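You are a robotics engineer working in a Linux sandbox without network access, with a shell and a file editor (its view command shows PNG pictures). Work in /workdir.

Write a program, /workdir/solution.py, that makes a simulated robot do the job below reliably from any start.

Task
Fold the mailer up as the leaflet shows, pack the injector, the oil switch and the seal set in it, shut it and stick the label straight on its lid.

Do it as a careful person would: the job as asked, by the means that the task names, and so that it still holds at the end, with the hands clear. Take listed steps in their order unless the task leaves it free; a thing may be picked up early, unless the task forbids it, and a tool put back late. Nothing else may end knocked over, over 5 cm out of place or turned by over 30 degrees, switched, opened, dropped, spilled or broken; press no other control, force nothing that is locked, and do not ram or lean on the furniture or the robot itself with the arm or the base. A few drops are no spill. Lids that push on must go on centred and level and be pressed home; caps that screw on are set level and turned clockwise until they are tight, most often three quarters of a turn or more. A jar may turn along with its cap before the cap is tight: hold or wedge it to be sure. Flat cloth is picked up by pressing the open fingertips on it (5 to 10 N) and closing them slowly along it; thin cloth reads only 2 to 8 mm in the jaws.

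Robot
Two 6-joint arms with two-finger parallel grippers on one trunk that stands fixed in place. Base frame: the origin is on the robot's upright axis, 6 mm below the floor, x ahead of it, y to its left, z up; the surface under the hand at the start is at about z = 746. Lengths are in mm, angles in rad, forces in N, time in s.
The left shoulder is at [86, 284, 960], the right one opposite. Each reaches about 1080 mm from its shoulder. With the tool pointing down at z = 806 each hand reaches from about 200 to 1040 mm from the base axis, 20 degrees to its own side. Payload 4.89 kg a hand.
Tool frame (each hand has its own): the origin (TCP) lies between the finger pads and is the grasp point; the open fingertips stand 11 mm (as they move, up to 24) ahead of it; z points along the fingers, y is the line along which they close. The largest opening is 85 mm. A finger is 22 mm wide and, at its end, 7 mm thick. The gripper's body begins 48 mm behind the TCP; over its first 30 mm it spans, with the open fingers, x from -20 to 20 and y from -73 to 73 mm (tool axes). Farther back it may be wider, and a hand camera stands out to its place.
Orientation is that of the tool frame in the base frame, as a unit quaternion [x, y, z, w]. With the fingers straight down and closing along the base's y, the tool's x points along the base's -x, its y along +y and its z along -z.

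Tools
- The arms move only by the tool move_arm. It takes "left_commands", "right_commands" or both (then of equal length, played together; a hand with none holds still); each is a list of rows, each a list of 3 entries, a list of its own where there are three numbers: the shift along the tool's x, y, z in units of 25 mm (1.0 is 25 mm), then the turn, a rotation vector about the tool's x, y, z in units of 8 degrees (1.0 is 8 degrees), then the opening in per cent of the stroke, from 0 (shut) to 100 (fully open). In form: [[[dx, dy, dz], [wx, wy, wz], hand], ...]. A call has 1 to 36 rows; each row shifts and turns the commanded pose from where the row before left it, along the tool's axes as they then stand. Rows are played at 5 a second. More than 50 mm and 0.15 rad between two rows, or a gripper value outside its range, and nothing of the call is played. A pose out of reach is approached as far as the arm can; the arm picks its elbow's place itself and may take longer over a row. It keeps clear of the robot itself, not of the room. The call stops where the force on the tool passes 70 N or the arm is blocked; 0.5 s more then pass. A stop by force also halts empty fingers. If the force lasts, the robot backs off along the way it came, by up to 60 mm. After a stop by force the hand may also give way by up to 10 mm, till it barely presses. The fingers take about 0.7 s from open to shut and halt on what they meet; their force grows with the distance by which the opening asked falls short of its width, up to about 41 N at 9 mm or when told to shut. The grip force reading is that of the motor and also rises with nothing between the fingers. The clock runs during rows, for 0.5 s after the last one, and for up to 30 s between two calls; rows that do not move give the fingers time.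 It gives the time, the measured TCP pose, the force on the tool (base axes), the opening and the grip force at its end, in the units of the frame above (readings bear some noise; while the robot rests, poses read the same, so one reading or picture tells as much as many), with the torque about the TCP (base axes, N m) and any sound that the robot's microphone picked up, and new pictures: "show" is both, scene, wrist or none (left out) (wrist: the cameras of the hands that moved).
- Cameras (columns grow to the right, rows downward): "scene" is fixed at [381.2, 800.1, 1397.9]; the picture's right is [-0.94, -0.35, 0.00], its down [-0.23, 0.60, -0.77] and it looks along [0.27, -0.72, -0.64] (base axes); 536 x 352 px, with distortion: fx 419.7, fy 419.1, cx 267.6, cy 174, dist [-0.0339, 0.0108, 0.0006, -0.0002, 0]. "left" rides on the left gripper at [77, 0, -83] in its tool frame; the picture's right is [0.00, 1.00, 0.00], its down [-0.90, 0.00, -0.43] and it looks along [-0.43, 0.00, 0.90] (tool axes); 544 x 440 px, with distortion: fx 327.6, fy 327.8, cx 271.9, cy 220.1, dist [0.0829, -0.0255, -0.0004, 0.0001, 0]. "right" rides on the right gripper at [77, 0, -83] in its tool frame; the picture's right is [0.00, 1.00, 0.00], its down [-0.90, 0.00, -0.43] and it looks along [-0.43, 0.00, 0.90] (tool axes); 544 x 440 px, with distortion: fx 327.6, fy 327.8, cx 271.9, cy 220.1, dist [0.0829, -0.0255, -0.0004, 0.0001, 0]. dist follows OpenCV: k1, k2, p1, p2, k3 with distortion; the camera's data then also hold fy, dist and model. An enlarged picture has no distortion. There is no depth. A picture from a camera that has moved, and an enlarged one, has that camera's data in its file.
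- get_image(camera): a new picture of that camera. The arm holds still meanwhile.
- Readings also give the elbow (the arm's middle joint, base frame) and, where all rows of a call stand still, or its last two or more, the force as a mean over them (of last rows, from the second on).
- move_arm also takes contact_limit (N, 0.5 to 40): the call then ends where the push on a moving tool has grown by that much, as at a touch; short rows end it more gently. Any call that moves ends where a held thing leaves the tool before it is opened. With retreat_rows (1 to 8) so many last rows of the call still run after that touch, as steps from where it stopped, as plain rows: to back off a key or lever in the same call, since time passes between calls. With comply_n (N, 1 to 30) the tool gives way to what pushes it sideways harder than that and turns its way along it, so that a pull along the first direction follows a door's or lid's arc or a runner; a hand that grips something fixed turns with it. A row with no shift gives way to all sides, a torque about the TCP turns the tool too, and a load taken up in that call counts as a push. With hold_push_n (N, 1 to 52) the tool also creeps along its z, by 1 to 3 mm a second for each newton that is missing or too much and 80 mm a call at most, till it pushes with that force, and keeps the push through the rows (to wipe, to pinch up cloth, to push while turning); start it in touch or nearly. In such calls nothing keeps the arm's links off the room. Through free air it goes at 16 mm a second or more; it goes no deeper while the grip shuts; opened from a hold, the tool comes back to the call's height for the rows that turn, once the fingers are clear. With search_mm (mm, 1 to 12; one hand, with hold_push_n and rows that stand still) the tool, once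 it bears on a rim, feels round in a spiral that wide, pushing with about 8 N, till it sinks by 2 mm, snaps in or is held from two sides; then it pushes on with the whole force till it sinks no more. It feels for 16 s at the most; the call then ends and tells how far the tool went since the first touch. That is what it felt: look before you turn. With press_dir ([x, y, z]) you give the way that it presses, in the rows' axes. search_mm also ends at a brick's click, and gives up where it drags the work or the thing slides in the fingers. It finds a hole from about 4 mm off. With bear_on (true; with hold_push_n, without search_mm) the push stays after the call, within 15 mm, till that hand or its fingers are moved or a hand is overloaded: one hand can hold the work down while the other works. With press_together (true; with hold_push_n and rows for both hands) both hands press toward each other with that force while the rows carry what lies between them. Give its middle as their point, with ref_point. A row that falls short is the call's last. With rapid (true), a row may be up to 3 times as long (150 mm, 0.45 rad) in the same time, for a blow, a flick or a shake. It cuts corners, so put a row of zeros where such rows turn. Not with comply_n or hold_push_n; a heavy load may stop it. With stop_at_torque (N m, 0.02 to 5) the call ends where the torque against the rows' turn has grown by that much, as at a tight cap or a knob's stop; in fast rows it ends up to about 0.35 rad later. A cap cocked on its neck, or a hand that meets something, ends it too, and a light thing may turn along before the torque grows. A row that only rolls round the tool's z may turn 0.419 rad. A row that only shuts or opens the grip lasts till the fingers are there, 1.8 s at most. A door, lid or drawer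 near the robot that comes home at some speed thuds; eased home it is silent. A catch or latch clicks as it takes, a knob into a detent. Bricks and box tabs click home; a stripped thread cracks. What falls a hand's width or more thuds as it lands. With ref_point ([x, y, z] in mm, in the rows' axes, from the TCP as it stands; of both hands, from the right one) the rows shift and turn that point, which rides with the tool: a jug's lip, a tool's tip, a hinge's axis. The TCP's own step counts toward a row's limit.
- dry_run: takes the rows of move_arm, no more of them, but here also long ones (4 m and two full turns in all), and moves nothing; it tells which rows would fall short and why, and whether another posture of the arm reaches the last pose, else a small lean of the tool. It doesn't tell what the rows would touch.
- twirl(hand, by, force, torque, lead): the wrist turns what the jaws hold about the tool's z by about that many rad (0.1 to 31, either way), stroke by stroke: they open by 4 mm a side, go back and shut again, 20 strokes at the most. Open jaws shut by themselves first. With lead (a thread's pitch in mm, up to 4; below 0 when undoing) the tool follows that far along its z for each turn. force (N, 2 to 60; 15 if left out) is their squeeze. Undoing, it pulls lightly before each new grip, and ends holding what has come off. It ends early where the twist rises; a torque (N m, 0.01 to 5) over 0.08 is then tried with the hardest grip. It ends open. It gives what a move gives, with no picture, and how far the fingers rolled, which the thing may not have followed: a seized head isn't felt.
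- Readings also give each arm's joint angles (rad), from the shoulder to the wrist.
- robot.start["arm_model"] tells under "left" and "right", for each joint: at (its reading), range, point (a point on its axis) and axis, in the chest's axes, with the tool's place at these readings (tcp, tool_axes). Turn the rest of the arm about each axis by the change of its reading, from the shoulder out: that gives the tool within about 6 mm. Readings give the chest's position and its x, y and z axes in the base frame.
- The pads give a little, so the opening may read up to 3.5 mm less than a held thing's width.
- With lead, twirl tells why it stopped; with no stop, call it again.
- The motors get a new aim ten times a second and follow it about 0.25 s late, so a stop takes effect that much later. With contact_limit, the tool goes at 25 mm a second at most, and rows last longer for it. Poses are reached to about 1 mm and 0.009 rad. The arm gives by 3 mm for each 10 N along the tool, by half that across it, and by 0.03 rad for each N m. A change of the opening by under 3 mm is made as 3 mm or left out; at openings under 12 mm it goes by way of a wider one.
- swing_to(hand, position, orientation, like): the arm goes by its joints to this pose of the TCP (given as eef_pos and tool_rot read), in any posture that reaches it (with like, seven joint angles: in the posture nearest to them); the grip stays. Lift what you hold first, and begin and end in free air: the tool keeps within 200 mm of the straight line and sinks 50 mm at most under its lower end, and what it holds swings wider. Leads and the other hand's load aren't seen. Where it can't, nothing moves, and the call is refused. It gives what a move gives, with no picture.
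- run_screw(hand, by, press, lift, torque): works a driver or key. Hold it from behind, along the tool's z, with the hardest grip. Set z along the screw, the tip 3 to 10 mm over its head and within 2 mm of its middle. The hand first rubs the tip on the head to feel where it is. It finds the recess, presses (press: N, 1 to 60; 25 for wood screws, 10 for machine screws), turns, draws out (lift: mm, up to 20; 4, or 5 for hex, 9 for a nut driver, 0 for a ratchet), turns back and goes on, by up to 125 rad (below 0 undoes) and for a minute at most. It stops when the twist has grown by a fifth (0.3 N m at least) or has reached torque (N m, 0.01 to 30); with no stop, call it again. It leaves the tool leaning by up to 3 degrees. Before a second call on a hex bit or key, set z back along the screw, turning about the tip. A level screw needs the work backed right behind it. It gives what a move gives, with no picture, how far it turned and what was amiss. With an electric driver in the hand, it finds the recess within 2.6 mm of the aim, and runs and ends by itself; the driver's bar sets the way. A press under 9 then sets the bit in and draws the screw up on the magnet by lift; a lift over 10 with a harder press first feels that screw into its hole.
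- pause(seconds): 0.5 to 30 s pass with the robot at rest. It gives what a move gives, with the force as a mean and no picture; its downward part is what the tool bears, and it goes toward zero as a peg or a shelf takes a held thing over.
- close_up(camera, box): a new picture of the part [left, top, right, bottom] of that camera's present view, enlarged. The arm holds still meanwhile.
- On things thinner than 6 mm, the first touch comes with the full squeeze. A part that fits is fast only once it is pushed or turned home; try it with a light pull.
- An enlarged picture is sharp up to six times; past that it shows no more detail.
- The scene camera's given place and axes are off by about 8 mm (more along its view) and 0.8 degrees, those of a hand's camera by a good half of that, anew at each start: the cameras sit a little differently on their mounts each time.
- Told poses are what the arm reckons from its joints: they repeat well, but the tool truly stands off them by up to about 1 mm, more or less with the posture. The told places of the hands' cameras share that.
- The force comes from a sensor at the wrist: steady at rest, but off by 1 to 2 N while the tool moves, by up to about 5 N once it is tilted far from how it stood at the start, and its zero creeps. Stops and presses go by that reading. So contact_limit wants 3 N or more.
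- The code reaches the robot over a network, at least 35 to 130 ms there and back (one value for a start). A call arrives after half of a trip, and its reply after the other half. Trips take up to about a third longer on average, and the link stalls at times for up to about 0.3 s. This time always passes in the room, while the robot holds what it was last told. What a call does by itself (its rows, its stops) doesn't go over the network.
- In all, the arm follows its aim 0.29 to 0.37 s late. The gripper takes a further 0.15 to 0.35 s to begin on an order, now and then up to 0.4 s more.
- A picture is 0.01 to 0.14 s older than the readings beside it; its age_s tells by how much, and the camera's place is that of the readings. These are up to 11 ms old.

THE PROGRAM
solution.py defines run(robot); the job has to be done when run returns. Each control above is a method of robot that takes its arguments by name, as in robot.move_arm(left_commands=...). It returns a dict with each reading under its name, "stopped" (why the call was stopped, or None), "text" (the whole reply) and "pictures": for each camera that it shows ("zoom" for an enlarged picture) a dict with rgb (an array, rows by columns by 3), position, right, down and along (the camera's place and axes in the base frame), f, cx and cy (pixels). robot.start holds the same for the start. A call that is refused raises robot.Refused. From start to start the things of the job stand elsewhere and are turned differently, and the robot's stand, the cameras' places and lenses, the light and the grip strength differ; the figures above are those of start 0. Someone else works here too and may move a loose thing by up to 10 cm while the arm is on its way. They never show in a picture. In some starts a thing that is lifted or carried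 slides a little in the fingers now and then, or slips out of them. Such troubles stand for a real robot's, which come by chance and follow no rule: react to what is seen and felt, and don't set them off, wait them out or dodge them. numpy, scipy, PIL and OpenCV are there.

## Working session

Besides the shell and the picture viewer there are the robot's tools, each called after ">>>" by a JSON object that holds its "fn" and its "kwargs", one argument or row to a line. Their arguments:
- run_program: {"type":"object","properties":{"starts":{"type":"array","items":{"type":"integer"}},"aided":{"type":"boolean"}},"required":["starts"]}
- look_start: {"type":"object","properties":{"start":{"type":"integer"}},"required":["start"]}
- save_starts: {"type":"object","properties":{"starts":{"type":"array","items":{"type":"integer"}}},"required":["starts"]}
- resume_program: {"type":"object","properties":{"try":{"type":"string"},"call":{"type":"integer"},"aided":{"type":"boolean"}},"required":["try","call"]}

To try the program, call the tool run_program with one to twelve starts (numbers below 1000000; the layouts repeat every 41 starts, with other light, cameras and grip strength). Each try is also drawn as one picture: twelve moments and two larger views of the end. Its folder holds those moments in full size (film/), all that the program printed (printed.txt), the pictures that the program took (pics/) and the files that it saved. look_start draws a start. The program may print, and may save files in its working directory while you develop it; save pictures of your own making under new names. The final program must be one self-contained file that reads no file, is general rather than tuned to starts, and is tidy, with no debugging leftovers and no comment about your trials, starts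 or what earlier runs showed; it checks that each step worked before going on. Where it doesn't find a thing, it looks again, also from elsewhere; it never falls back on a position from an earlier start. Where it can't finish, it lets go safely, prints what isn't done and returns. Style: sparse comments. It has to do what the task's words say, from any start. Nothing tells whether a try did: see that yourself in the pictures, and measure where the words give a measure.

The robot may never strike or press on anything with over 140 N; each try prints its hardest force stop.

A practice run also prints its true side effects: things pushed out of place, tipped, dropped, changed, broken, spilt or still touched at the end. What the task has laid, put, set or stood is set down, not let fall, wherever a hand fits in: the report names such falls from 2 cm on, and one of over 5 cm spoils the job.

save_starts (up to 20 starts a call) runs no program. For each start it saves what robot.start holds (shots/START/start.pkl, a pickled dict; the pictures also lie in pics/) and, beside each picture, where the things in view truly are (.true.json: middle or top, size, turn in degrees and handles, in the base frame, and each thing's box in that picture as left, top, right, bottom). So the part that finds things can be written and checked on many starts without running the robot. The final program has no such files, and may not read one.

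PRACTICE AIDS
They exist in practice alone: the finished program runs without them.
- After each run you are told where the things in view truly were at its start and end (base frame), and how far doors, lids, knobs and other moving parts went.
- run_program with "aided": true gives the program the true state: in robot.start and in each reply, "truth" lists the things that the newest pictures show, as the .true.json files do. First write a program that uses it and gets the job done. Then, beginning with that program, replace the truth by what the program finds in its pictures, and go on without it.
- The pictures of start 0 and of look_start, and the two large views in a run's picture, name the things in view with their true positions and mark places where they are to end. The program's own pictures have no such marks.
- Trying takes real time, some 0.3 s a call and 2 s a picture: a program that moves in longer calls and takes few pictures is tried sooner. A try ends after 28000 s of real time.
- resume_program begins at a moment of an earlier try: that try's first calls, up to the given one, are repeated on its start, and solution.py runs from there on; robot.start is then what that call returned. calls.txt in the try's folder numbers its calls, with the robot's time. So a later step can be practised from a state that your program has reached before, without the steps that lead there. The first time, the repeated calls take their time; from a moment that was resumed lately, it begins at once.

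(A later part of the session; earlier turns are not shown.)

```bash
cd /workdir && sed -n 521,1040p solution.py
```

```text
    return None


LABEL = Sheet({'label': (None, (0, 0), (0, 1), both_halves([(55, -46), (55, 46)]))}, 0.0)
FEEDER_HEIGHT = 75.0


def spot_label(views, whites, z):
    """The place of the label: a pale oblong with the dark feeder behind it."""
    shape = np.zeros((2, 61, 61), 'f4')
    shape[0, 19:42, 17:44] = 1
    shape[1, 42:55, 15:46] = 1
    shape[0] = 2 * shape[0] - cv2.dilate(shape[0], np.ones((5, 5)))
    pale, dark, count = np.zeros((3, *GRID.shape[:2]), 'f4')
    for view in views:
        rgb, seen = from_above(view, z + FEEDER_HEIGHT)
        rgb = rgb / whites[view.hand]
        count += seen
        pale += seen * (cv2.morphologyEx(rgb[..., 2], cv2.MORPH_CLOSE, np.ones((5, 5))) > 0.7)
        dark += seen * ((rgb[..., 2] < 0.5) & (rgb[..., 2] > rgb[..., 1]) & (rgb[..., 2] < 1.8 * rgb[..., 0]))
    best = []
    for yaw in range(-180, 180, 3):
        warp = cv2.getRotationMatrix2D((30, 30), -yaw, 1)
        a, b = [cv2.filter2D(e / np.maximum(count, 1), -1, cv2.warpAffine(k, warp, (61, 61))) / k[k > 0].sum()
                for e, k in zip((pale, dark), shape)]
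        score = a * np.maximum(b, 0)
        best.append((score.max(), *GRID.reshape(-1, 2)[score.argmax()], z + FEEDER_HEIGHT, yaw))
    found = [(0.15, None)]
    for score, *place in [max(best[k:k + 15]) for k in range(0, len(best), 15)]:
        state = LABEL.fit(dict(zip(('x', 'y', 'z', 'yaw'), place)), views, PLACE)
        found.append((score * LABEL.support(state, views).mean(), state))
    return max(found, key=lambda f: f[0])[1]


def card_colour(views, s):
    """The colour that each hand's camera gives the flat blank."""
    P = np.mgrid[-80:81:10, -100:281:10, 3:4].reshape(3, -1).T @ turn('z', s['yaw']).T + (s['x'], s['y'], s['z'])
    return {h: np.median(np.vstack([v.sample(v.smooth, v.project(P)[None])[0][v.shows(P)]
                                    for v in views if v.hand == h]), axis=0) for h in ('left', 'right')}


class Job(Rig):
    """The robot and what it knows of the scene."""

    def __init__(self, robot):
        super().__init__(robot)
        self.mounts, self.cartons = {}, {}
        self.box = self.edge = self.label = self.whites = None

    @property
    def M(self):
        return frame_of(self.box)

    def look(self, paths=None, hands=None):
        if paths:
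            self.move(paths, speed=200, rest=2)
        poses = {h: self.measured(h) for h in self.at}
        views = [View(h, self.robot.get_image(camera=h)['pictures'][h], self.mounts, poses) for h in hands or paths]
        return views


def frame_of(state):
    return Frame((state['x'], state['y'], state['z']), state['yaw'])


def over(g, hand, goal, height=130):
    """A way to the goal that first rises to this height above the table."""
    level = g.box['z'] + height
    return [p.moved(UP * max(0, level - p.tip[2])) for p in (g.at[hand], goal)] + [goal]


def overviews(g):
    """Pairs of pictures of the whole table, from one vantage after another."""
    room = Frame((0, 0, 740), -90)
    for across, ahead, distance, tilt in ((270, 565, 540, 0), (270, 830, 570, 18), (470, 720, 500, 10),
                                          (170, 720, 480, 10)):
        poses = {HAND[s]: viewpoint(room, (s * across, ahead, 0), distance, lean(tilt, -90, -90)) for s in HAND}
        yield g.look({h: [g.at[h].moved(UP * max(0, 1010 - g.at[h].tip[2])), p] for h, p in poses.items()})


def find_blank(g, z):
    views = []
    for pair in overviews(g):
        views += pair
        if len(views) > 2:
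            state = MAILER.fit(spot_blank(views, z), views, dict(PLACE, z=10), (12, 8, 5))
            if MAILER.support(state, views, reach=5).sum() > 200:
                return state, views
    raise Halt('the flat mailer was not found')


def middle(g):
    """A frame at the middle of the flat blank."""
    return Frame(g.M.point(0, 50, 0), g.M.yaw)


def survey(g):
    g.box, views = find_blank(g, 741)
    square = Frame(middle(g).o, -90)
    for across, tilt, toward, camera in ((50, 28, -45, -20), (60, 34, -35, -150)):
        views += g.look({HAND[s]: viewpoint(square, (s * across, 0, 0), 380, slant(s, tilt, toward, camera))
                         for s in HAND})
    mounts = {(h, i): 4 if i < 3 else 0.5 for h in g.at for i in range(6)}
    g.box = MAILER.fit(g.box, views, {**PLACE, 'z': 10, **mounts}, (12, 7, 4))
    g.move({HAND[s]: [above(square, (u, 0), tilted(s, 8, 0), g.box['z'] - square.o[2] + z) for z in (116, 16)]
            for s, u in zip(HAND, (95, -115))})
    g.move({h: p.moved(UP * -19) for h, p in g.at.items()}, speed=30, rest=1)
    if min(g.force(h)[2] for h in g.at) < 3:
        g.move({h: p.moved(UP * -7) for h, p in g.at.items()}, speed=30, rest=1)
    g.box['z'] = np.mean([g.measured(h).tip[2] for h in g.at]) - 3.2
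    g.move({h: p.moved(UP * 60) for h, p in g.at.items()})
    g.box = MAILER.fit(g.box, views, {**PLACE, **mounts}, (5, 3, 2, 2))
    g.mounts.update({k: g.box.pop(k) for k in mounts})
    g.whites, z = card_colour(views, g.box), g.box['z']
    more = overviews(g)
    while not find_things(g, views):
        pair = next(more, None)
        if pair is None:
            raise Halt('the table edge, the label or a carton was not found')
        views += pair
    close = g.look({HAND[s]: over(g, HAND[s], g.edge.pose((s * 200, 90, 220), lean(0, 0, -90))) for s in HAND})
    g.edge = table_edge(close, z, g.edge) or g.edge


def find_things(g, views):
    z = g.box['z']
    g.edge, g.label = table_edge(views[:2] + views[8:], z), spot_label(views[:4] + views[8:], g.whites, z)
    if not (g.edge and g.label):
        return False
    g.label = LABEL.fit(g.label, views, dict(PLACE, z=2))
    g.cartons = {name: find_carton(views, g.whites, name, z, lambda p: on_table(g, p), 9) for name in CARTONS}
    return all(g.cartons.values())


def on_table(g, p):
    return 0 < g.edge.local(p)[1] < 620 and abs(p[1]) < 750


def outside(frame, size, P):
    """Distance of points from an oblong that is centred in a frame."""
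    return np.linalg.norm(np.maximum(abs(frame.local(P)[..., :2]) - vec(*size[:2]) / 2, 0), axis=-1)


FEEDER = (120, 118, 75)
FEEDER_AND_LABEL = (120, 164)
OVERHANG = 20.0
NOOK = vec(166.6, 73.1)


def feeder(g):
    return Frame(frame_of(g.label).point(0, 36, -FEEDER[2]), g.label['yaw'])


def workplace(g, room=300, depth=OVERHANG):
    """A place for the mailer this far behind the table's edge, with this much room to a feeder abreast of it."""
    u, v, _ = g.edge.local([feeder(g).point(x, y, 0) for x in (-60, 0, 60) for y in range(-82, 83, 20)]).T
    u += np.interp(v - depth, (150, 200, 300), (0, 90, 170))
    return Frame(g.edge.point(min(260, *u) - room, depth, 0), g.edge.yaw)


def bench(g, room=230):
    """Where the folded box is packed and shut."""
    return workplace(g, room, np.clip(620 - g.edge.o[0], 85, 210))


def around_bench(g):
    place = bench(g)
    return [place.point(u, v, 0) for u in range(-250, 200, 30) for v in range(-80, 161, 30)]


def outlines(path):
    """Points on the blank's rim along a path of its middle; a path's rows are x, y, z, yaw."""
    rim = MAILER.spot[MAILER.cut][::3] - (0, 50, 0)
    return np.array([rim @ turn('z', p[3]).T + p[:3] for p in path])


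def plan_slide(g):
    """A path to the workplace that keeps off the feeder and off what stands at the back of the table."""
    start, work = vec(*middle(g).o, g.M.yaw), workplace(g)
    yaw = start[3] + wrap(work.yaw - start[3])
    pivot, goal = work.point(0, 160, 0), vec(*work.point(0, 60, 0), yaw)
    routes = [[start, goal]]
    for bearing in (-90, -120, -150, 180, -60):
        for length in (10, 60, 130):
            aside = start + (*work.R @ vec(cosd(bearing), sind(bearing), 0) * length, 0)
            routes += [[start, aside, goal], [start, aside, vec(*pivot, start[3]), vec(*pivot, yaw), goal]]
    best = []
    for route in routes:
        path = np.vstack([start] + [np.linspace(a, b, 2 + int(np.linalg.norm((b - a) * (1, 1, 1, 3)) / 14))[1:]
                                    for a, b in zip(route, route[1:])])
        rim = outlines(path)
        room = outside(feeder(g), FEEDER, rim).min(1)
        cell = np.clip(g.M.local(rim[g.edge.local(rim)[..., 1] > 440])[:, :2] * 2 + 700, 0, 1399).astype(int)
        strays = (MAILER.raster[cell[:, 1], cell[:, 0]] == 255).sum()
        near_edge = np.maximum(0, 60 - g.edge.local(path[1:, :3])[:, 1]).sum()
        best.append((10 * np.maximum(0, 25 - room).sum() + 5 * strays + near_edge + len(path), len(best), path))
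    return min(best)[2]


def above(frame, spot, R, height):
    """Shut fingers whose lowest point is this high over a spot."""
    return frame.pose(touching((*spot, height), -UP, R), R)


def stretch(p, side=-1):
    """How far a point lies beyond the easy reach of an upright hand."""
    return np.linalg.norm(p[:2] - (60, -420 * side)) - 880


def reaching(p, side, camera):
    """Tool axes as upright as the arm's reach allows at this point."""
    tilt = np.interp(stretch(p, side), (-500, -420, 15, 150), (-8, 0, 0, 29))
    return lean(tilt, np.degrees(np.arctan2(-420 * side - p[1], 60 - p[0])), camera)


def fingers_at(place, spots, height):
    """The right and the left hand at two spots beside the blank, a little open so as not to nip its edge."""
    poses, gap = {}, 4
    for side, spot in zip(HAND, spots):
        p = Frame(place[:3], place[3]).point(spot[0], spot[1] - 50, height)
        R = reaching(p, side, place[3] - 90 * np.sign(spots[0][0]))
        poses[HAND[side]] = Pose((*p[:2], touching(p, -UP, R)[2] + gap / 2 * abs(R[2, 1])), R, gap)
    return poses


def shove(g, path, loose, snug):
    """Set the fingers down at the loose spots and push the blank along the path from the snug ones."""
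    g.move({h: over(g, h, p) for h, p in fingers_at(path[0], loose, 15).items()})
    if g.move(fingers_at(path[0], loose, -0.7), speed=25, contact_limit=30):
        raise Halt('the fingers find no room beside the flat mailer')
    steps = [fingers_at(p, snug, -0.7) for p in path]
    snagged = g.move({h: [s[h] for s in steps] for h in g.at}, speed=50, rest=2, contact_limit=25)
    free = g.at if snagged else fingers_at(path[-1], loose, 1)
    g.move({h: [p] + 4 * [p.moved(UP, 10)] + [p.moved(UP * 40, 10)] for h, p in free.items()})
    x, y, _ = Frame(path[-1, :3], path[-1, 3]).point(0, -50, 0)
    g.box.update(x=x, y=y, yaw=path[-1, 3])


def slide(g, path):
    """Cage the blank by two opposite nooks between ear and side flap, and take it as far as one stroke goes."""
    def stroke(nook, limit):
        swing = abs(wrap(path[:, 3] + np.degrees(np.arctan2(nook[1], nook[0])) + 90))
        hands = [fingers_at(p, (nook, -nook), 0)['right'] for p in path]
        knuckles = [[p.tip + p.R @ (0, y, -80) for y in (-60, -20, 20, 60)] for p in hands]
        return np.cumprod((swing < limit) & (outside(feeder(g), FEEDER_AND_LABEL, knuckles).min(1) > 28)).sum()

    for limit in (72, 92, 115):
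        steps, _, *nook = max((stroke(n, limit), (path[0, 3] - path[-1, 3]) * n.prod(), *n)
                              for n in NOOK * [(1, 1), (1, -1), (-1, 1), (-1, -1)])
        if steps > 1:
            spots = np.outer((1, -1), nook)
            return shove(g, path[:steps], spots + 7 * np.sign(spots), spots + 3 * np.sign(spots))
    raise Halt('the feeder leaves no room to slide the flat mailer')


def square_up(g, work, ends):
    """Push each side flap by its front (-1) or rear (1) edge to where it belongs."""
    path = np.array([(*middle(g).o, g.M.yaw), (*work.point(0, 50, 0), g.M.yaw + wrap(work.yaw - g.M.yaw))])
    shove(g, path, *[[(side * 185, end * v) for side, end in zip(HAND, ends)] for v in (78, 69.3)])


def locate_blank(g):
    square = Frame(middle(g).o, -90)
    views = g.look({HAND[s]: over(g, HAND[s], viewpoint(square, (s * 90, 0, 0), 380, tilted(s, 12, 0))) for s in HAND})
    state = MAILER.fit(g.box, views, PLACE, (16, 10, 5, 2.5, 2))
    if MAILER.support(state, views).mean() < 0.6:
        state = dict(find_blank(g, g.box['z'])[0], z=g.box['z'])
    g.box = state


def place_blank(g):
    for _ in range(10):
        locate_blank(g)
        work, path = workplace(g), plan_slide(g)
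        rim = outlines(path)
        fingers = [Frame(p[:3], p[3]).point(u, v, 0) for p in path for u in (-185, 185) for v in (-140, 40)]
        fingers += [work.point(u, v, 0) for u in (-135, -170) for v in (250, 290)]
        for name in sorted(CARTONS, key=lambda n: -g.cartons[n].o[1]):
            set_aside(g, name, np.vstack([*rim, *fingers, *around_bench(g), rim[-1] - 30 * work.R[:, 0]]))
        off = work.local(g.M.o)
        if abs(off[0]) < 15 and abs(off[1]) + 4 * abs(wrap(g.M.yaw - work.yaw)) < 6:
            return
        if abs(off[0]) < 15 and abs(off[1]) + 3 * abs(wrap(g.M.yaw - work.yaw)) < 45:
            square_up(g, work, [np.sign(work.local(g.M.point(side * 185, 0, 0))[1]) for side in HAND])
        else:
            slide(g, path)
    raise Halt('the flat mailer would not slide to the edge of the table')


def set_aside(g, name, swept):
    """Move a carton if it lies far off or near these points."""
    size = CARTONS[name][0]
    for _ in range(6):
        if outside(g.cartons[name], size, swept).min() > 15 and stretch(g.cartons[name].o) < 0:
            break
        grip, carton = pick(g, name, across=True), g.cartons[name]
        if not grip:
            continue
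        spots = [Frame(g.edge.point(-left, depth, 0), carton.yaw)
                 for left in range(300, 601, 15) for depth in range(90, 361, 15)]
        others = np.vstack([f.point(c * k * CARTONS[n][0]) for n, f in g.cartons.items() if n != name
                            for c in CORNERS[:4] for k in ((1, 1, 0), (0, 1, 0))])
        spot = min(spots, key=lambda f: np.linalg.norm(f.o - carton.o) + 50 * (
            max(0, 40 - outside(f, size, swept).min()) + max(0, 50 - outside(f, size, others).min())
            + max(0, 500 - f.o[0]) + max(0, stretch(f.o) + 20)))
        goal = setting(grip, carton, spot)
        g.move({'left': [grip.moved(UP * 40), goal.moved(UP * 40), goal.moved(UP * 8)]})
        if holds(g):
            g.move({'left': goal.moved(-UP)}, speed=20, contact_limit=6)
            g.cartons[name] = spot
            let_go(g, 'left', 16)
        else:
            let_go(g, 'left', 16)
            seek_carton(g, name)
    else:
        raise Halt('the %s could not be set aside' % name)


def setting(grip, carton, spot):
    """The hand's pose when the carton that it grips lies on a spot."""
    level = unit(grip.R[:, 1] * (1, 1, 0))
    x = np.cross(level, grip.R[:, 2])
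    return spot.pose(carton.local(grip.tip), carton.R.T @ aim(np.cross(x, level), x), grip.gap)


def let_go(g, hand, wider):
    g.move({hand: g.at[hand].moved(gap=min(85, g.at[hand].gap + wider))}, rest=3)
    g.move({hand: g.at[hand].moved(UP * 90)})


def holds(g):
    return g.width('left') > g.at['left'].gap + 1.4


def seek_carton(g, name):
    for views in overviews(g):
        found = find_carton(views, g.whites, name, g.box['z'], lambda p: on_table(g, p), 9)
        if found:
            g.cartons[name] = found
            return
    raise Halt('the %s was not found' % name)


def pick(g, name, across, depth=14):
    """Grip a carton from above with the left hand, across its width or along its length. None if the way is barred."""
    size = CARTONS[name][0]

    def grip_pose():
        carton = g.cartons[name]
        R = reaching(carton.o, -1, 160 + wrap(carton.yaw + (0 if across else 90) - 160, 180))
        gap = min(85, size[across] + 22 - 36 * abs(R[2, 1]))
        return Pose(carton.point(0, 0, max(size[2] - depth, 2 + (gap / 2 + 7) * abs(R[2, 1]))), R, gap)

    for _ in range(7):
        hover = grip_pose().moved(UP * 100)
        views = g.look({'left': over(g, 'left', hover, 100)})
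        found = find_carton(views, g.whites, name, g.box['z'], lambda p: on_table(g, p), 5)
        if not found:
            seek_carton(g, name)
            continue
        g.cartons[name] = found
        grip = grip_pose()
        if np.linalg.norm((grip.tip - hover.tip)[:2]) > 25:
            continue
        g.move({'left': [grip.moved(UP * 60), grip.moved(UP * (depth + 12))]})
        if g.move({'left': grip}, speed=25, contact_limit=7):
            g.move({'left': g.at['left'].moved(UP * 140)})
            return None
        # A carton that has slipped may lie on its side.
        for width in size[1:] if across else size[:1]:
            g.move({'left': grip.moved(gap=width - 5)}, rest=4)
            if holds(g):
                return grip.moved(gap=width - 5)
        let_go(g, 'left', 25)
    raise Halt('the %s could not be gripped' % name)


def hold(g, hand, spot, R, force=25):
    """Pin the card to the table with at least about this force."""
    g.move({hand: [above(g.M, spot, R, 45), above(g.M, spot, R, 9)]})
    g.move({hand: above(g.M, spot, R, -13)}, speed=30)
    if g.force(hand)[2] < force:
        g.move({hand: g.at[hand].moved(UP * max(-9, (g.force(hand)[2] - force) / 2.3))}, speed=30)


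def rise(g, hand, by):
    g.move({hand: [g.at[hand].moved(UP * 14), g.at[hand].moved(UP * by)]}, speed=100)


def carried_by(name):
    return [name] + [n for child, panel in PANELS.items() if panel[0] == name for n in carried_by(child)]


def match(guess, views, ranges):
    """How well the mailer fits the pictures near this guess, and its state there."""
    moved = [n for name in ranges for n in carried_by(name)]
    state = MAILER.fit(guess, views, dict(x=6, y=6, yaw=3), (16, 10, 5), [n for n in PANELS if n not in moved])
    for name, (low, high) in ranges.items():
        state = MAILER.scan(state, views, name, np.arange(low, high, 1.0), carried_by(name))
    loose = {n: 2 for n in PANELS if abs(state.get(n, 0)) > 20} | {n: 5 for n in moved}
    state = MAILER.fit(state, views, dict(x=3, y=3, yaw=1) | loose, (8, 4, 2.5, 2))
    return (MAILER.support(state, views, moved) - 0.5).sum(), state


def search_around(state, views):
    fits = [MAILER.fit(dict(state, x=state['x'] + dx, y=state['y'] + dy), views, PLACE, (16, 12, 6, 3))
            for dx in range(-100, 101, 25) for dy in range(-100, 101, 25)]
    return max(fits, key=lambda s: (MAILER.support(s, views) - 0.5).sum())


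def measure(g, views, ranges):
    """Update the mailer's place and the angles of the panels named, which lie within the ranges given."""
    score, state = match(g.box, views, ranges)
    if score <= 0:
        poses = {view.hand: g.at[view.hand] for view in views}
        views = g.look({h: p.moved(UP * 40) for h, p in poses.items()})
        score, state = match(search_around(g.box, views), views + g.look(poses), ranges)
    if score <= 0:
        raise Halt('the mailer is not as expected')
    g.box = state


def on_tuck(g, back):
    """The slanted fingers bear on the left rim of the tuck flap."""
    r, below = np.interp(back, (0, 90), (208, 194)), 16 + 16 * max(0, cosd(back))
    return g.M.pose((-69, 61.5 + r * cosd(back) + below * sind(back), r * sind(back) - below * cosd(back)),
                    lean(46, 180, 0))


def on_wall(g, name, spot, angle, R):
    """Near the end of a wall's travel the push goes straight down, so that the blank stays put."""
    return g.M.pose(behind(name, spot, {name: min(angle, 148)}, R) - UP * 0.9 * max(0, angle - 148), R)


def on_back(g, back):
    R = lean(7, 110, 0)
    return on_wall(g, 'back', (0, 108), back, R)


def on_front(g, front):
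    R = lean(np.interp(front, (30, 110), (29, 5)), -90, 0)
    return on_wall(g, 'front', (40, -np.interp(front, (0, 60), (117, 108))), front, R)


def start_back(g):
    """Tip the blank over the table's edge to get a finger under its far end, and break the back crease."""
    M, upright, R = g.M, lean(0, 0, -90), lean(46, 180, 0)
    lever = 100 - g.edge.local(M.o)[1]
    g.move({'right': [above(M, (10, -100), upright, z) for z in (60, 7)],
            'left': [M.pose((-135, 272, 120), R), M.pose((-110, 272, 14), R)]})
    g.move({'right': above(M, (10, -100), upright, 3 - 0.28 * lever)}, speed=20, rest=1)
    g.move({'left': M.pose((-69, 272, 12), R)}, speed=60)
    g.move({'right': above(M, (10, -100), upright, 10)}, speed=30)
    rise(g, 'right', 40)
    hold(g, 'right', (50, 15), lean(30, 0, -90))
    g.box['back'] = 75
    g.move({'left': [on_tuck(g, a) for a in (15, 30, 45, 60, 75)]}, speed=120)
    g.box['back'] = 35
    g.move({'left': [on_tuck(g, a) for a in (60, 45, 28)]}, speed=120)
    rise(g, 'right', 40)


def raise_back(g):
    start_back(g)
    hold(g, 'right', (205, 15), lean(25, 0, -90), 48)
    bend = 158
    for _ in range(4):
        R, aside = lean(20, 160, 0), -110 * g.M.R[:, 0]
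        arc = [on_tuck(g, a) for a in np.linspace(g.box['back'] - 10, 130, 8)]
        down = [g.M.pose(behind('lid', (-50, 205), {'back': 127}, R), R), on_back(g, 128)]
        g.box['back'] = 128
        g.move({'left': arc}, speed=100)
        g.move({'left': down}, speed=100)
        g.box['back'] = bend
        g.move({'left': on_back(g, bend)}, speed=40, rest=40)
        g.box['back'] = 128
        g.move({'left': down[-1]}, speed=60)
        g.move({'left': [down[0], arc[-1]]}, speed=100)
        g.box['back'] = bend - 72
        arc = [on_tuck(g, a) for a in np.linspace(130, 62, 6)]
        g.move({'left': arc}, speed=120)
        views = g.look({'left': [arc[-1].moved(aside), viewpoint(g.M, (-70, 50, 70), 360, tilted(-1, 45, 0))]})
        g.box.update({('back ear', s): -10 for s in HAND})
        measure(g, views, {'back': (15, 110)})
        if g.box['back'] > 83 or bend >= 163:
            break
        bend = min(163, bend + 1.2 * (88 - g.box['back']))
        start = on_tuck(g, g.box['back'] - 10)
        g.move({'left': [start.moved(aside), start]})
    if g.box['back'] < 70:
        raise Halt('the back wall does not stay up')
    rise(g, 'right', 90)
    if g.edge.local(g.M.o)[1] < OVERHANG - 9:
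        square_up(g, workplace(g), (-1, -1))
        measure(g, look_at_side(g, -1), {})


def raise_front(g):
    g.move({'left': g.M.pose((-70, 0, 100), lean(30, -163, -90))})
    hold(g, 'left', (-50, 9), lean(30, -163, -90))
    under, out = on_front(g, 0).moved(UP * -8), -g.M.R[:, 1]
    g.move({'right': [under.moved(13 * out + UP * 90), under.moved(13 * out + UP * 5)]})
    g.move({'right': under}, speed=60)
    bend, start = 158, 0
    for _ in range(3):
        g.box['front'] = bend
        g.move({'right': [on_front(g, a) for a in np.linspace(start, bend, 11)]}, speed=60, rest=40)
        g.box['front'] = bend - 72
        g.move({'right': [on_front(g, a) for a in np.linspace(bend, 55, 7)]}, speed=60)
        vantage = viewpoint(g.M, (70, -20, 30), 320, tilted(1, 40, -17))
        views = g.look({'right': [g.at['right'].moved(UP * 60), vantage]})
        g.box.update({('front ear', s): -14 for s in HAND})
        measure(g, views, {'front': (15, 100)} | {('front ear', s): (-35, 10) for s in HAND})
        if g.box['front'] > 83 or bend >= 163:
            break
        bend, start = min(163, bend + 1.2 * (90 - g.box['front'])), 55
        g.move({'right': [on_front(g, start).moved(UP * 60), on_front(g, start)]})
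    if g.box['front'] < 70:
        raise Halt('the front wall does not stay up')
```

```bash
cd /workdir && sed -n 1041,1584p solution.py
```

```text
def on_ear(g, side, end, angle):
    wall = 'back' if end > 0 else 'front'
    ear = wall + ' ear', side
    R = tilted(side, np.interp(angle, (0, 70, 160), (42, 38, 33) if end > 0 else (5, 22, 22)),
               np.interp(angle, (0, 45, 160), (-15, 10, 19) if end > 0 else (6, 0, -18)))
    return g.M.pose(behind(ear, (side * 143, end * 80), {wall: 86, ear: angle}, R), R)


def backed_off(pose, by):
    return pose.moved(-by * pose.R[:, 2])


def look_at_side(g, side):
    return g.look({HAND[side]: viewpoint(g.M, (side * 90, 5, 30), 290, tilted(side, 28, 0))})


def fold_ears(g, side):
    hand = HAND[side]
    ears = {1: ('back ear', side), -1: ('front ear', side)}
    bends = {1: 154, -1: 154}
    for _ in range(4):
        for end, bend in bends.items():
            start = g.box.get(ears[end], 0) - 20
            first = on_ear(g, side, end, start)
            g.move({hand: [backed_off(first, 90), first]})
            g.box[ears[end]] = bend
            g.move({hand: [on_ear(g, side, end, a) for a in np.linspace(start, bend, 10)]}, speed=70, rest=30)
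            g.box[ears[end]] = 90
            g.move({hand: [on_ear(g, side, end, a) for a in np.linspace(bend, 60, 6)]}, speed=70)
            g.move({hand: backed_off(g.at[hand], 25).moved(UP * 60)})
        measure(g, look_at_side(g, side), {ear: (-20, 125) for ear in ears.values()})
        bends = {end: min(170, bend + 1.3 * (93 - g.box[ears[end]])) for end, bend in bends.items()
                 if g.box[ears[end]] < 86}
        if not bends:
            break
    if min(g.box[ear] for ear in ears.values()) < 76:
        raise Halt('the %s ears do not stay folded in' % hand)


def under_flap(g, side, outer):
    """The shut fingers lift the side flap, at first with their narrow side, which keeps them off the table's edge."""
    R = tilted(side, np.interp(outer, (20, 90), (30, 14)), np.interp(outer, (20, 90), (-11, 15)))
    R = R @ turn('z', side * np.interp(outer, (15, 75), (90, 0)))
    spot = side * np.interp(outer, (0, 20, 50, 90), (233, 222, 210, 206)), np.interp(outer, (10, 90), (-63, -15))
    angles = {('outer', side): outer} | {(n, side): min(outer, 10) / 2 for n in ('top', 'inner')}
    return g.M.pose(behind(('inner', side), spot, angles, R), R)


def on_flap(g, side, curl):
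    """The inner finger bears on the upright side flap, and the outer one backs the wall as the flap curls over."""
    R = tilted(side, np.interp(curl, (115, 150), (14, 7)), np.interp(curl, (10, 130), (15, 38)))
    Rp, t = panel_frame(('inner', side), {('outer', side): 90, ('top', side): curl / 2, ('inner', side): curl / 2})
    out = R[:, 1] * np.sign(R[0, 1] * side)
    hull = np.vstack([TIP_HULL, TIP_HULL * (1, 0, 1)]) @ R.T
    depth = (hull[hull @ out < 0.1] @ Rp[:, 2]).max()
    corner = t + Rp @ vec(side * np.interp(curl, (10, 150), (206, 213)), np.interp(curl, (10, 130), (-15, 32)), -depth)
    span = max(0, np.interp(curl, (100, 125), (114, 106)) - side * corner[0])
    gap = np.interp(curl, (10, 60), (0, span)) / abs(out[0])
    return g.M.pose(corner + out * gap / 2, R, gap)


def roll_side(g, side):
    hand, under = HAND[side], under_flap(g, side, 0)
    beside = under.moved(side * 22 * g.M.R[:, 0])
    g.move({hand: [beside.moved(UP * 110), beside.moved(UP * 30)]})
    if g.move({hand: beside}, speed=25, contact_limit=10):
        raise Halt('the %s flap does not overhang the table' % hand)
    g.move({hand: under}, speed=50)
    g.box.update({('outer', side): 90, ('top', side): 5, ('inner', side): 5})
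    g.move({hand: [under_flap(g, side, a) for a in range(10, 91, 10)]}, speed=80)
    g.box.update({('top', side): 75, ('inner', side): 75})
    g.move({hand: [on_flap(g, side, a) for a in (10, 30, 50, 70, 85, 105, 120, 135, 150)]}, speed=50)


def latch_side(g, side):
    """Squeeze the wall flat, and press its rolled edge with the palm until both tabs click into their slots."""
    def at(z, gap):
        return g.M.pose((side * 100, 32, z), tilted(side, 0, 38), gap)

    hand, g.clicks = HAND[side], 0
    for gap in (6, 5, 0, 5, 0, 0):
        # Closing on the way up keeps the tabs off the floor.
        g.move({hand: [between(g.at[hand], at(32, gap), t) for t in np.linspace(0.1, 1, 8)]}, rest=4)
        if gap and g.width(hand) > 21:
            g.move({hand: [at(32, 32)] * 3 + [at(20, 32), at(20, 26)]}, rest=2)
            continue
        for z in (7, 2, -2, -5, -8, -11):
            g.move({hand: at(z, gap)}, speed=20, rest=1)
            if g.force(hand)[2] > (25 if g.clicks > 1 else 55):
                break
        g.move({hand: [at(20, gap), at(20, 26)]}, rest=2)
        if g.clicks > 1:
            break
    else:
        raise Halt('the tabs of the %s wall did not click home' % hand)
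    g.move({hand: at(-3, 26)}, speed=20, rest=12)
    g.box.update({(n, side): 90 for n in ('top', 'inner', 'front ear', 'back ear')}, front=88, back=88)
    g.move({hand: [at(20, 26), g.M.pose((side * 100, 10, 95), tilted(side, 0, 20), 30)]})


def grip_wall(g, v=-8, forward=0):
    pose = g.M.pose((100, v, 32), tilted(1, 0, forward), 40)
    g.move({'right': [backed_off(pose, 65), pose]})
    g.move({'right': pose.moved(gap=0)}, rest=4)


def shift_box(g, goal):
    """Slide the box by the wall that is gripped."""
    grip = g.at['right']
    pose = goal.pose(g.M.local(grip.tip), g.M.R.T @ grip.R)
    g.box.update(x=goal.o[0], y=goal.o[1], yaw=goal.yaw)
    g.move({'right': pose}, speed=70, rest=1)


def right_wall(g):
    fold_ears(g, 1)
    roll_side(g, 1)
    g.move({'left': g.at['left'].moved(UP * 8)})
    latch_side(g, 1)
    rise(g, 'left', 30)
    g.move({'left': g.M.pose((-150, 10, 130), tilted(-1, 25, 0))})


def left_wall(g):
    grip_wall(g)
    shift_box(g, workplace(g, 170, OVERHANG - 3))
    measure(g, look_at_side(g, -1), {(n, -1): (-25, 10) for n in ('front ear', 'back ear')})
    fold_ears(g, -1)
    roll_side(g, -1)
    latch_side(g, -1)


# name: (where it is set down in the box, its turn there, whether it is gripped across its width)
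STOWAGE = {'injector': ((-25, -1), 0, True), 'oil switch': ((54, -12), 90, True), 'seal set': ((-20, -22), 0, False)}
INJECTOR_ROW = 31.0


def in_box(g, p):
    return (abs(g.M.local(p)[:2]) < (92, 58)).all()


def lookout(g, side, forward=5):
    return viewpoint(g.M, (side * 25, -5, 35), 380, tilted(side, 32, forward))


def inspect(g):
    """Look into the open box: update its place and that of the cartons in it."""
    views = g.look({HAND[s]: over(g, HAND[s], lookout(g, s), 100) for s in HAND})
    measure(g, views, {})
    for name, known in g.cartons.items():
        g.cartons[name] = find_carton(views, g.whites, name, g.box['z'] + 3, lambda p: in_box(g, p), 9) or known


def put_in(g, name):
    (u, v), yaw, across = STOWAGE[name]
    if name == 'seal set':
        # Beside the oil switch, or squarely on top of it where that leaves no room.
        switch = g.M.local(g.cartons['oil switch'].o)[0]
        u = switch if abs(switch) < 28 else np.clip(switch - 74 * np.sign(switch), -27, 27)
    grip, lane, slid = pick(g, name, across, depth=11), min(v, -18), 0.0
    if not grip:
        return

    def at(*place):
        pose = max((setting(grip, g.cartons[name], Frame(g.M.point(place), g.M.yaw + yaw + k)) for k in (0, 180)),
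                   key=lambda p: p.R[:, 0] @ g.M.R @ (-1, -1, 0))
        return pose.moved(-slid * pose.R[:, 0])

    gate = g.M.point(-180, lane, 77)
    own, other = g.look({'left': [grip.moved(UP * 42), at(-240, lane, 43), at(-180, lane, 77)]}, ('left', 'right'))
    seen = find_carton([own], g.whites, name, gate[2], lambda p: np.linalg.norm(p - gate) < 40, 7)
    if seen and np.linalg.norm(seen.o - gate) > 3:
        slid = (seen.o - gate) @ g.at['left'].R[:, 0]
    measure(g, [other], {})
    if holds(g):
        g.move({'left': [at(u, lane, 77), at(u, lane, 45)]}, speed=120)
    for k in range(3 if holds(g) else 0):
        spot = (u + 4 * k, v) if across else (u, v - 2.5 * k)
        g.move({'left': [at(*spot, 29), at(*spot, 0)]}, speed=25, contact_limit=6)
        if g.at['left'].tip[2] < at(*spot, 16).tip[2]:
            break
    g.move({'left': g.at['left'].moved(UP, gap=grip.gap + 11)}, rest=3)
    forward = lane - g.M.local(g.at['left'].tip)[1]
    g.move({'left': [g.at['left'].moved(g.M.R @ d) for d in ((0, 0, 22), (0, forward, 45), (0, forward, 85))]})


def push_back(g):
    """Push the injector toward the back wall with two fingers."""
    (u, v, _), R = g.M.local(g.cartons['injector'].o), tilted(-1, 9, 0)
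    u, start, end = np.clip(u, -30, -20), max(v - 40, -41), INJECTOR_ROW - 34
    g.move({'left': g.M.pose((u, start, 100), R, 32)})
    grip_wall(g)
    g.move({'left': g.M.pose((u, start, 36), R, 32)})
    if not g.move({'left': g.M.pose((u, start, 12), R, 32)}, speed=25, contact_limit=6):
        g.move({'left': g.M.pose((u, end, 12), R, 32)}, speed=30, rest=1)
    g.move({'left': [g.at['left'].moved(g.M.R @ (0, -2, 25)), g.M.pose((u, -25, 100), R, 32)]})
    let_go(g, 'right', 30)


def haul(g, goal):
    grip_wall(g)
    shift_box(g, goal)
    let_go(g, 'right', 30)


def stow(g, name):
    for _ in range(4):
        put_in(g, name)
        inspect(g)
        if not in_box(g, g.cartons[name].o):
            seek_carton(g, name)
        if in_box(g, g.cartons[name].o):
            return
        if outside(g.M, (240, 126), g.cartons[name].o) < 85:
            # The hand has no room beside the box.
            haul(g, bench(g, 165))
            set_aside(g, name, around_bench(g))
            haul(g, bench(g))
        inspect(g)
    raise Halt('the %s is not in the box' % name)


def pack(g):
    g.move({'left': lookout(g, -1)})
    shift_box(g, bench(g))
    let_go(g, 'right', 30)
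    inspect(g)
    stow(g, 'injector')
    for _ in range(3):
        if g.M.local(g.cartons['injector'].o)[1] < INJECTOR_ROW - 4:
            push_back(g)
            inspect(g)
    stow(g, 'oil switch')
    stow(g, 'seal set')
    if np.linalg.norm(g.M.o - bench(g).o) > 25 or abs(wrap(g.M.yaw - bench(g).yaw)) > 8:
        haul(g, bench(g))
        inspect(g)


def spot_on(name, spot, angles, face=0.0):
    """A point of a panel in the box's frame; the outer face is at 0, the inner at 3."""
    R, t = panel_frame(name, {'back': 89.3, **angles})
    return R @ vec(*spot, face) + t


def tuck_grip(g, side, tuck, r, gap):
    """The jaws astride the tuck flap, their tips this far from its crease."""
    R = turn('x', tuck) @ slant(side, 22, 0, 0)
    return g.M.pose(spot_on('tuck', (side * 35, 242.3 + r), {'tuck': tuck}, 1.5), R, gap)


def pinch_tuck(g, side):
    g.move({HAND[side]: [tuck_grip(g, side, 0, r, 44) for r in (85, 24)]})
    g.move({HAND[side]: tuck_grip(g, side, 0, 24, 0)}, rest=4)


def on_wing(g, side, angle):
    R = tilted(side, np.interp(angle, (0, 160), (38, 30)), np.interp(angle, (0, 60, 160), (-8, 12, 22)))
    return g.M.pose(behind(('wing', side), (side * 134, 200), {'back': 89.3, ('wing', side): angle}, R), R)


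def fold_wing(g, side):
    """Bend a wing well past square while the other hand holds the lid."""
    hand, wing, bend = HAND[side], ('wing', side), 157
    pinch_tuck(g, -side)
    for _ in range(4):
        start = g.box[wing] - 20
        g.move({hand: [on_wing(g, side, start).moved(g.M.R @ (side * 70, 0, 90)), on_wing(g, side, start)]})
        g.box[wing] = bend
        g.move({hand: [on_wing(g, side, a) for a in np.linspace(start, bend, 12)]}, speed=60, rest=30)
        g.box[wing] = 93
        g.move({hand: [on_wing(g, side, a) for a in np.linspace(bend, 60, 6)]}, speed=70)
        measure(g, g.look({hand: [backed_off(g.at[hand], 70), lookout(g, side)]}), {wing: (-20, 125)})
        if g.box[wing] > 88:
            return
        bend = min(172, bend + 1.3 * (94 - g.box[wing]))
    raise Halt('the %s wing does not stay folded' % hand)


def release_tuck(g, side, tuck):
    g.move({HAND[side]: tuck_grip(g, side, tuck, 24, 40)}, rest=3)
    g.move({HAND[side]: [tuck_grip(g, side, tuck, 85, 40), lookout(g, side)]})


def fold_wings(g):
    fold_wing(g, -1)
    release_tuck(g, 1, 0)
    fold_wing(g, 1)


def fold_tuck(g):
    """Break the tuck flap's crease, but leave it the spring that will hold the lid shut."""
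    grip_wall(g, -25, 22)
    g.box['tuck'] = 84
    g.move({'left': [tuck_grip(g, -1, a, 24, 0) for a in np.linspace(0, 84, 12)]}, rest=15)
    g.box['tuck'] = 42
    g.move({'left': [tuck_grip(g, -1, a, 24, 0) for a in np.linspace(84, 42, 7)]})
    release_tuck(g, -1, 42)
    g.move({'right': g.at['right'].moved(gap=36)}, rest=3)
    g.move({'right': backed_off(g.at['right'], 110)})
    measure(g, g.look({HAND[s]: lookout(g, s, -14) for s in HAND}), {'tuck': (10, 90)})


def astride(g, lid, tuck, r, b):
    """One fingertip on the tuck flap and one on the lid, this far from the crease between them."""
    front, back = [spot_on(name, (0, 242.3 + d), {'lid': lid, 'tuck': tuck}) for name, d in (('tuck', r), ('lid', -b))]
    span = back - front
    R = turn('x', np.degrees(np.arctan2(span[2], span[1]))) @ lean(15, 0, 0)
    return g.M.pose((front + back) / 2 - 1.2 * R[:, 2], R, np.linalg.norm(span))


def swing_lid(g, bend):
    """Bring the lid over, with the tuck flap bent in far enough to pass inside the front wall."""
    R, lid = lean(34, 145, 125), min(g.box['lid'], 48)
    stop = g.M.pose(behind('back', (0, 103), {'back': 89.3}, R), R)
    g.move({'left': [stop.moved(g.M.R @ d) for d in ((-170, -40, 130), (-150, 30, 40))]})
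    stages = [(lid, 92, 36, 12), (max(lid, 20), 92, 36, 20), (50, bend, 35, 42), (64, bend, 35, 50),
              (70, bend - 9, 34, 50), (80, 96, 15, 55), (88, 91, -1, 60)]
    first, Q = astride(g, *stages[0]), g.M.R @ turn('x', lid)
    legs = [[first.moved(Q @ (0, 12, 22), 56), first.moved(Q @ (0, 8, 8), 54), first]]
    legs += [[astride(g, *s) for s in np.linspace(a, b, 7)[1:]] for a, b in zip(stages, stages[1:])]
    g.move({'right': [first.moved(Q @ (z - 30, 14, z), 56) for z in (85, 56)]})
    for k, leg in enumerate(legs):
        if k == (2 if lid < 20 else 0):
            g.move({'left': stop.moved(g.M.R @ (0, 20, 0))}, speed=100)
            g.move({'left': stop}, speed=40)
        g.move({'right': leg}, speed=50)
        if g.force('right')[2] > 13:
            break
    g.move({'right': [g.at['right'].moved(UP * z) for z in (40, 90)], 'left': stop.moved(g.M.R @ (0, 20, 10))})


def press_lid(g):
    R = tilted(1, 10, 0)
    g.move({'right': [above(g.M, (0, -45), R, z) for z in (130, 100)]})
    g.move({'right': above(g.M, (0, -45), R, 54)}, speed=20, contact_limit=10)
    g.move({'right': g.at['right']}, rest=15)
    home = 58 < g.M.local(g.measured('right').tip)[2] < 67
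    g.move({'right': g.at['right'].moved(UP * 20)}, speed=30)
    return home


def look_at_box(g):
    return g.look({HAND[s]: over(g, HAND[s], lookout(g, s)) for s in HAND})


def lid_is_down(g, views):
    """Whether the table shows where the far corner of a gaping lid would be. Updates the lid's angle."""
    down = False
    for side, view in zip(HAND, views):
        P = np.array([[g.M.point(spot_on('lid', (-side * 82, v), {'lid': 72})) for v in range(205, 236, 5)]])
        red, _, blue = np.median(view.sample(view.smooth, view.project(P))[0], axis=0) / g.whites[view.hand]
        down |= blue < 0.85 * red
    g.box['tuck'] = 91 if down else 62
    measure(g, views, {'lid': (75, 96) if down else (15, 70)})
    return down


def shut(g):
    g.box['lid'] = 0
    for bend in (120, 125, 130):
        swing_lid(g, bend)
        if lid_is_down(g, look_at_box(g)):
            home = press_lid(g)
            if lid_is_down(g, look_at_box(g)):
                if not home:
                    raise Halt('the lid does not go home')
                g.box.update(lid=91, tuck=89)
                return
    raise Halt('the lid does not stay shut')


LABEL_PLACE = (20, 1.5, 62.5)
PINCHES = [turn('x', 90 - slope) @ lean(skew, 0, 0) for slope, skew in ((35, 0), (45, 0), (40, -22), (55, -35))]


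def on_label(frame, R, shift=(0, 0, 0), roll=0, gap=0):
    """The jaws on the label's front right corner, which they bend up; roll lifts its right end."""
    fold, Q = vec(18.3, 0, 0), turn('y', -roll)
    tip = vec(40, -15.3, 1.2) - 20 * unit(R[:, 2] * (0, 1, 1))
    return frame.pose(fold + Q @ (tip - fold) + shift, Q @ R, gap)


def flat_picture(view, origin, R, margin=0):
    """The lettered part of a label that lies in this plane, at one pixel to the millimetre."""
    u, v = np.meshgrid(np.arange(-50.0 - margin, 51 + margin), np.arange(-13.0 - margin, 43 + margin))
    return view.sample(view.blue, view.project(origin + np.dstack([u, v]) @ R[:, :2].T))


def find_lettering(view, lettering, place, slope=0):
    """The frame of the label, which lies near this place with its front raised by the slope."""
    raised, best = turn('x', -slope), []
    origin = place.point(vec(0, 46, 1) - 46 * raised[:, 1])
    for yaw in np.arange(-25, 25.1, 0.5):
        picture = flat_picture(view, origin, place.R @ raised @ turn('z', yaw), 35)
        _, score, _, (u, v) = cv2.minMaxLoc(cv2.matchTemplate(picture, lettering, cv2.TM_CCOEFF_NORMED))
        best.append((score, u - 35, v - 35, yaw))
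    score, u, v, yaw = max(best)
    return Frame(place.point(turn('z', yaw) @ (u, v, 0)), place.yaw + yaw) if score > 0.5 else None


def locate_label(g):
    """Update the label's place on the feeder and return a picture of its lettering."""
    wider = overviews(g)
    for _ in range(4):
        square = Frame(frame_of(g.label).o, -90)
        views = [g.look({'right': over(g, 'right', viewpoint(square, (0, 0, 0), 250, tilted(1, out, 20)))})[0]
                 for out in (22, -4)]
        state = LABEL.fit(g.label, views, PLACE, (14, 8, 4, 2.5, 2))
        if LABEL.support(state, views).mean() > 0.7:
            g.label = state
            return flat_picture(views[1], frame_of(state).o, frame_of(state).R)
        g.label = spot_label(next(wider), g.whites, g.box['z']) or g.label
    raise Halt('the label was not found on its feeder')


def peel_path(place, R):
    return [on_label(place, R, shift, roll) for shift, roll in
            [((0, 0, 0), a) for a in range(5, 31, 5)] + [((0, 0, 10), 30), ((0, 5, 25), 30)]]


def peel(g):
    """Take the label off its feeder, starting at its right end. Returns the tool's axes on it and its lettering."""
    for _ in range(4):
        lettering = locate_label(g)
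        L = frame_of(g.label)
        R = next((R for R in PINCHES if g.reaches('right', [on_label(L, R, (0, -32, -15))] + peel_path(L, R))), None)
        if R is None:
            raise Halt('the label is out of reach')
        drop = vec(40, -39, -8) + 9 * abs(R[:, 1]) - L.local(on_label(L, R).tip)
        views = g.look({'right': [on_label(L, R, drop + (0, -22, z), gap=18) for z in (70, 25)]})
        if LABEL.support(g.label, views, reach=6).mean() < 0.6:
            continue
        g.move({'right': [on_label(L, R, d, gap=18) for d in (drop - (0, 22, 0), drop, (0, 0, 0))]}, speed=30, rest=1)
        g.move({'right': on_label(L, R)}, rest=4)
        if g.move({'right': peel_path(L, R)}, speed=15, contact_limit=10):
            g.move({'right': on_label(L, R)}, speed=15)
            open_on_label(g, L, R)
            continue
        g.move({'right': [on_label(L, R, (0, 30, z)) for z in (55, 85)]}, speed=50, rest=2)
        if LABEL.support(g.label, g.look(hands=['right']), reach=4).mean() < 0.6:
            return R, lettering
    raise Halt('the label would not come off its feeder')


def open_on_label(g, frame, R):
    clear = on_label(frame, R, 3 * abs(R[:, 1]), gap=14)
    g.move({'right': clear}, rest=4)
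    g.move({'right': backed_off(clear, 35)}, speed=25)


def hinged(frame, R, *slopes):
    """The hand's poses while the label's rear edge lies in its place and its front is raised by these slopes."""
    return [on_label(frame, R, (0, 61 * (1 - cosd(a)), 61 * sind(a))) for a in slopes]


def lay_label(g, R, lettering):
    """Set the hanging label's rear edge on the lid and swing the rest down about it."""
    aimed = Frame(g.M.point(LABEL_PLACE), g.M.yaw)
    g.move({'right': hinged(aimed, R, 55)[0].moved(g.M.R @ (90, 0, 50))}, speed=120)
    measure(g, g.look({'left': lookout(g, -1)}), {})
    aimed = place = Frame(g.M.point(LABEL_PLACE), g.M.yaw)
    for attempt in range(4):
        down = hinged(aimed, R, 55, 40, 30, 20, 12)
        g.move({'right': down[0].moved(UP * 25)}, speed=100)
        g.move({'right': down}, speed=30, rest=2)
        seen = (find_lettering(g.look(hands=['left'])[0], lettering, place, 12)
                or find_lettering(g.look({'left': lookout(g, -1, -14)})[0], lettering, place, 12))
        if not seen:
            raise Halt('the label is not seen over the lid')
        if attempt == 3 or (np.linalg.norm(seen.o - place.o) < 4 and abs(seen.yaw - place.yaw) < 2):
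            break
        g.move({'right': down[::-1] + [down[0].moved(UP * 25)]}, speed=30)
        aimed = Frame(place.point(seen.local(aimed.o)), aimed.yaw + place.yaw - seen.yaw)
    g.move({'right': hinged(aimed, R, 6, 0)}, speed=20)
    return place, aimed


def put_label_back(g, R):
    down = hinged(frame_of(g.label), R, 55, 40, 20, 0)
    g.move({'right': over(g, 'right', down[0], 165) + down[1:]}, speed=50)
    open_on_label(g, frame_of(g.label), R)


def stick_label(g):
    R, lettering = peel(g)
    try:
        place, aimed = lay_label(g, R, lettering)
    except Halt:
        put_label_back(g, R)
        raise
    aside, upright = tilted(-1, 25, -10), tilted(-1, 0, 0)
    g.move({'left': [above(place, (-8, 4), aside, z) for z in (60, 8)]})
    g.move({'left': above(place, (-8, 4), aside, -4)}, speed=20, rest=1)
    open_on_label(g, aimed, R)
    g.move({'right': [g.at['right'].moved(g.M.R @ (60, 0, 50)), lookout(g, 1)]})
    g.move({'left': g.at['left'].moved(UP * 16)}, speed=30)
    for v in (0, 32, -32):
        dabs = [above(place, (u, v), upright, z + v / 40) for u in (0, -38, 38) for z in [8] + 4 * [-5.5] + [8]]
        g.move({'left': dabs}, speed=35)
    views = look_at_box(g)
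    if not lid_is_down(g, views):
        raise Halt('the lid has come open')
    place = Frame(g.M.point(LABEL_PLACE), g.M.yaw)
    seen = find_lettering(views[0], lettering, place, -1.5) or find_lettering(views[1], lettering, place, -1.5)
    if not seen or abs(seen.yaw - place.yaw) > 4 or np.linalg.norm(seen.o - place.o) > 12:
        raise Halt('the label does not sit straight on the lid')


STEPS = [('finding the things', survey),
         ('laying out the mailer', place_blank),
         ('raising the back wall', raise_back),
         ('raising the front wall', raise_front),
         ('rolling in the right wall', right_wall),
         ('rolling in the left wall', left_wall),
         ('packing the cartons', pack),
         ('folding the wings', fold_wings),
         ('folding the tuck flap', fold_tuck),
         ('shutting the lid', shut),
         ('sticking on the label', stick_label)]


def withdraw(g):
    """Set down what is held, let go and raise both hands clear."""
    for hand in g.at:
        try:
            if g.width(hand) > max(25, g.at[hand].gap + 1):
                g.move({hand: g.at[hand].moved(UP * -100)}, speed=25, contact_limit=6)
            g.move({hand: g.at[hand].moved(gap=min(85, g.width(hand) + 14))}, rest=3)
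            g.move({hand: g.at[hand].moved(UP * max(0, 950 - g.at[hand].tip[2]))}, speed=25, contact_limit=20)
        except (Halt, g.robot.Refused) as trouble:
            print('The %s hand is not clear: %s.' % (hand, trouble))


def run(robot):
    g = Job(robot)
    for i, (_, step) in enumerate(STEPS):
        try:
            step(g)
        except (Halt, robot.Refused) as trouble:
            print('Stopped: %s. Not done: %s.' % (trouble, ', '.join(name for name, _ in STEPS[i:])))
            return withdraw(g)
    print('The mailer is folded, packed, shut and labelled.')
```

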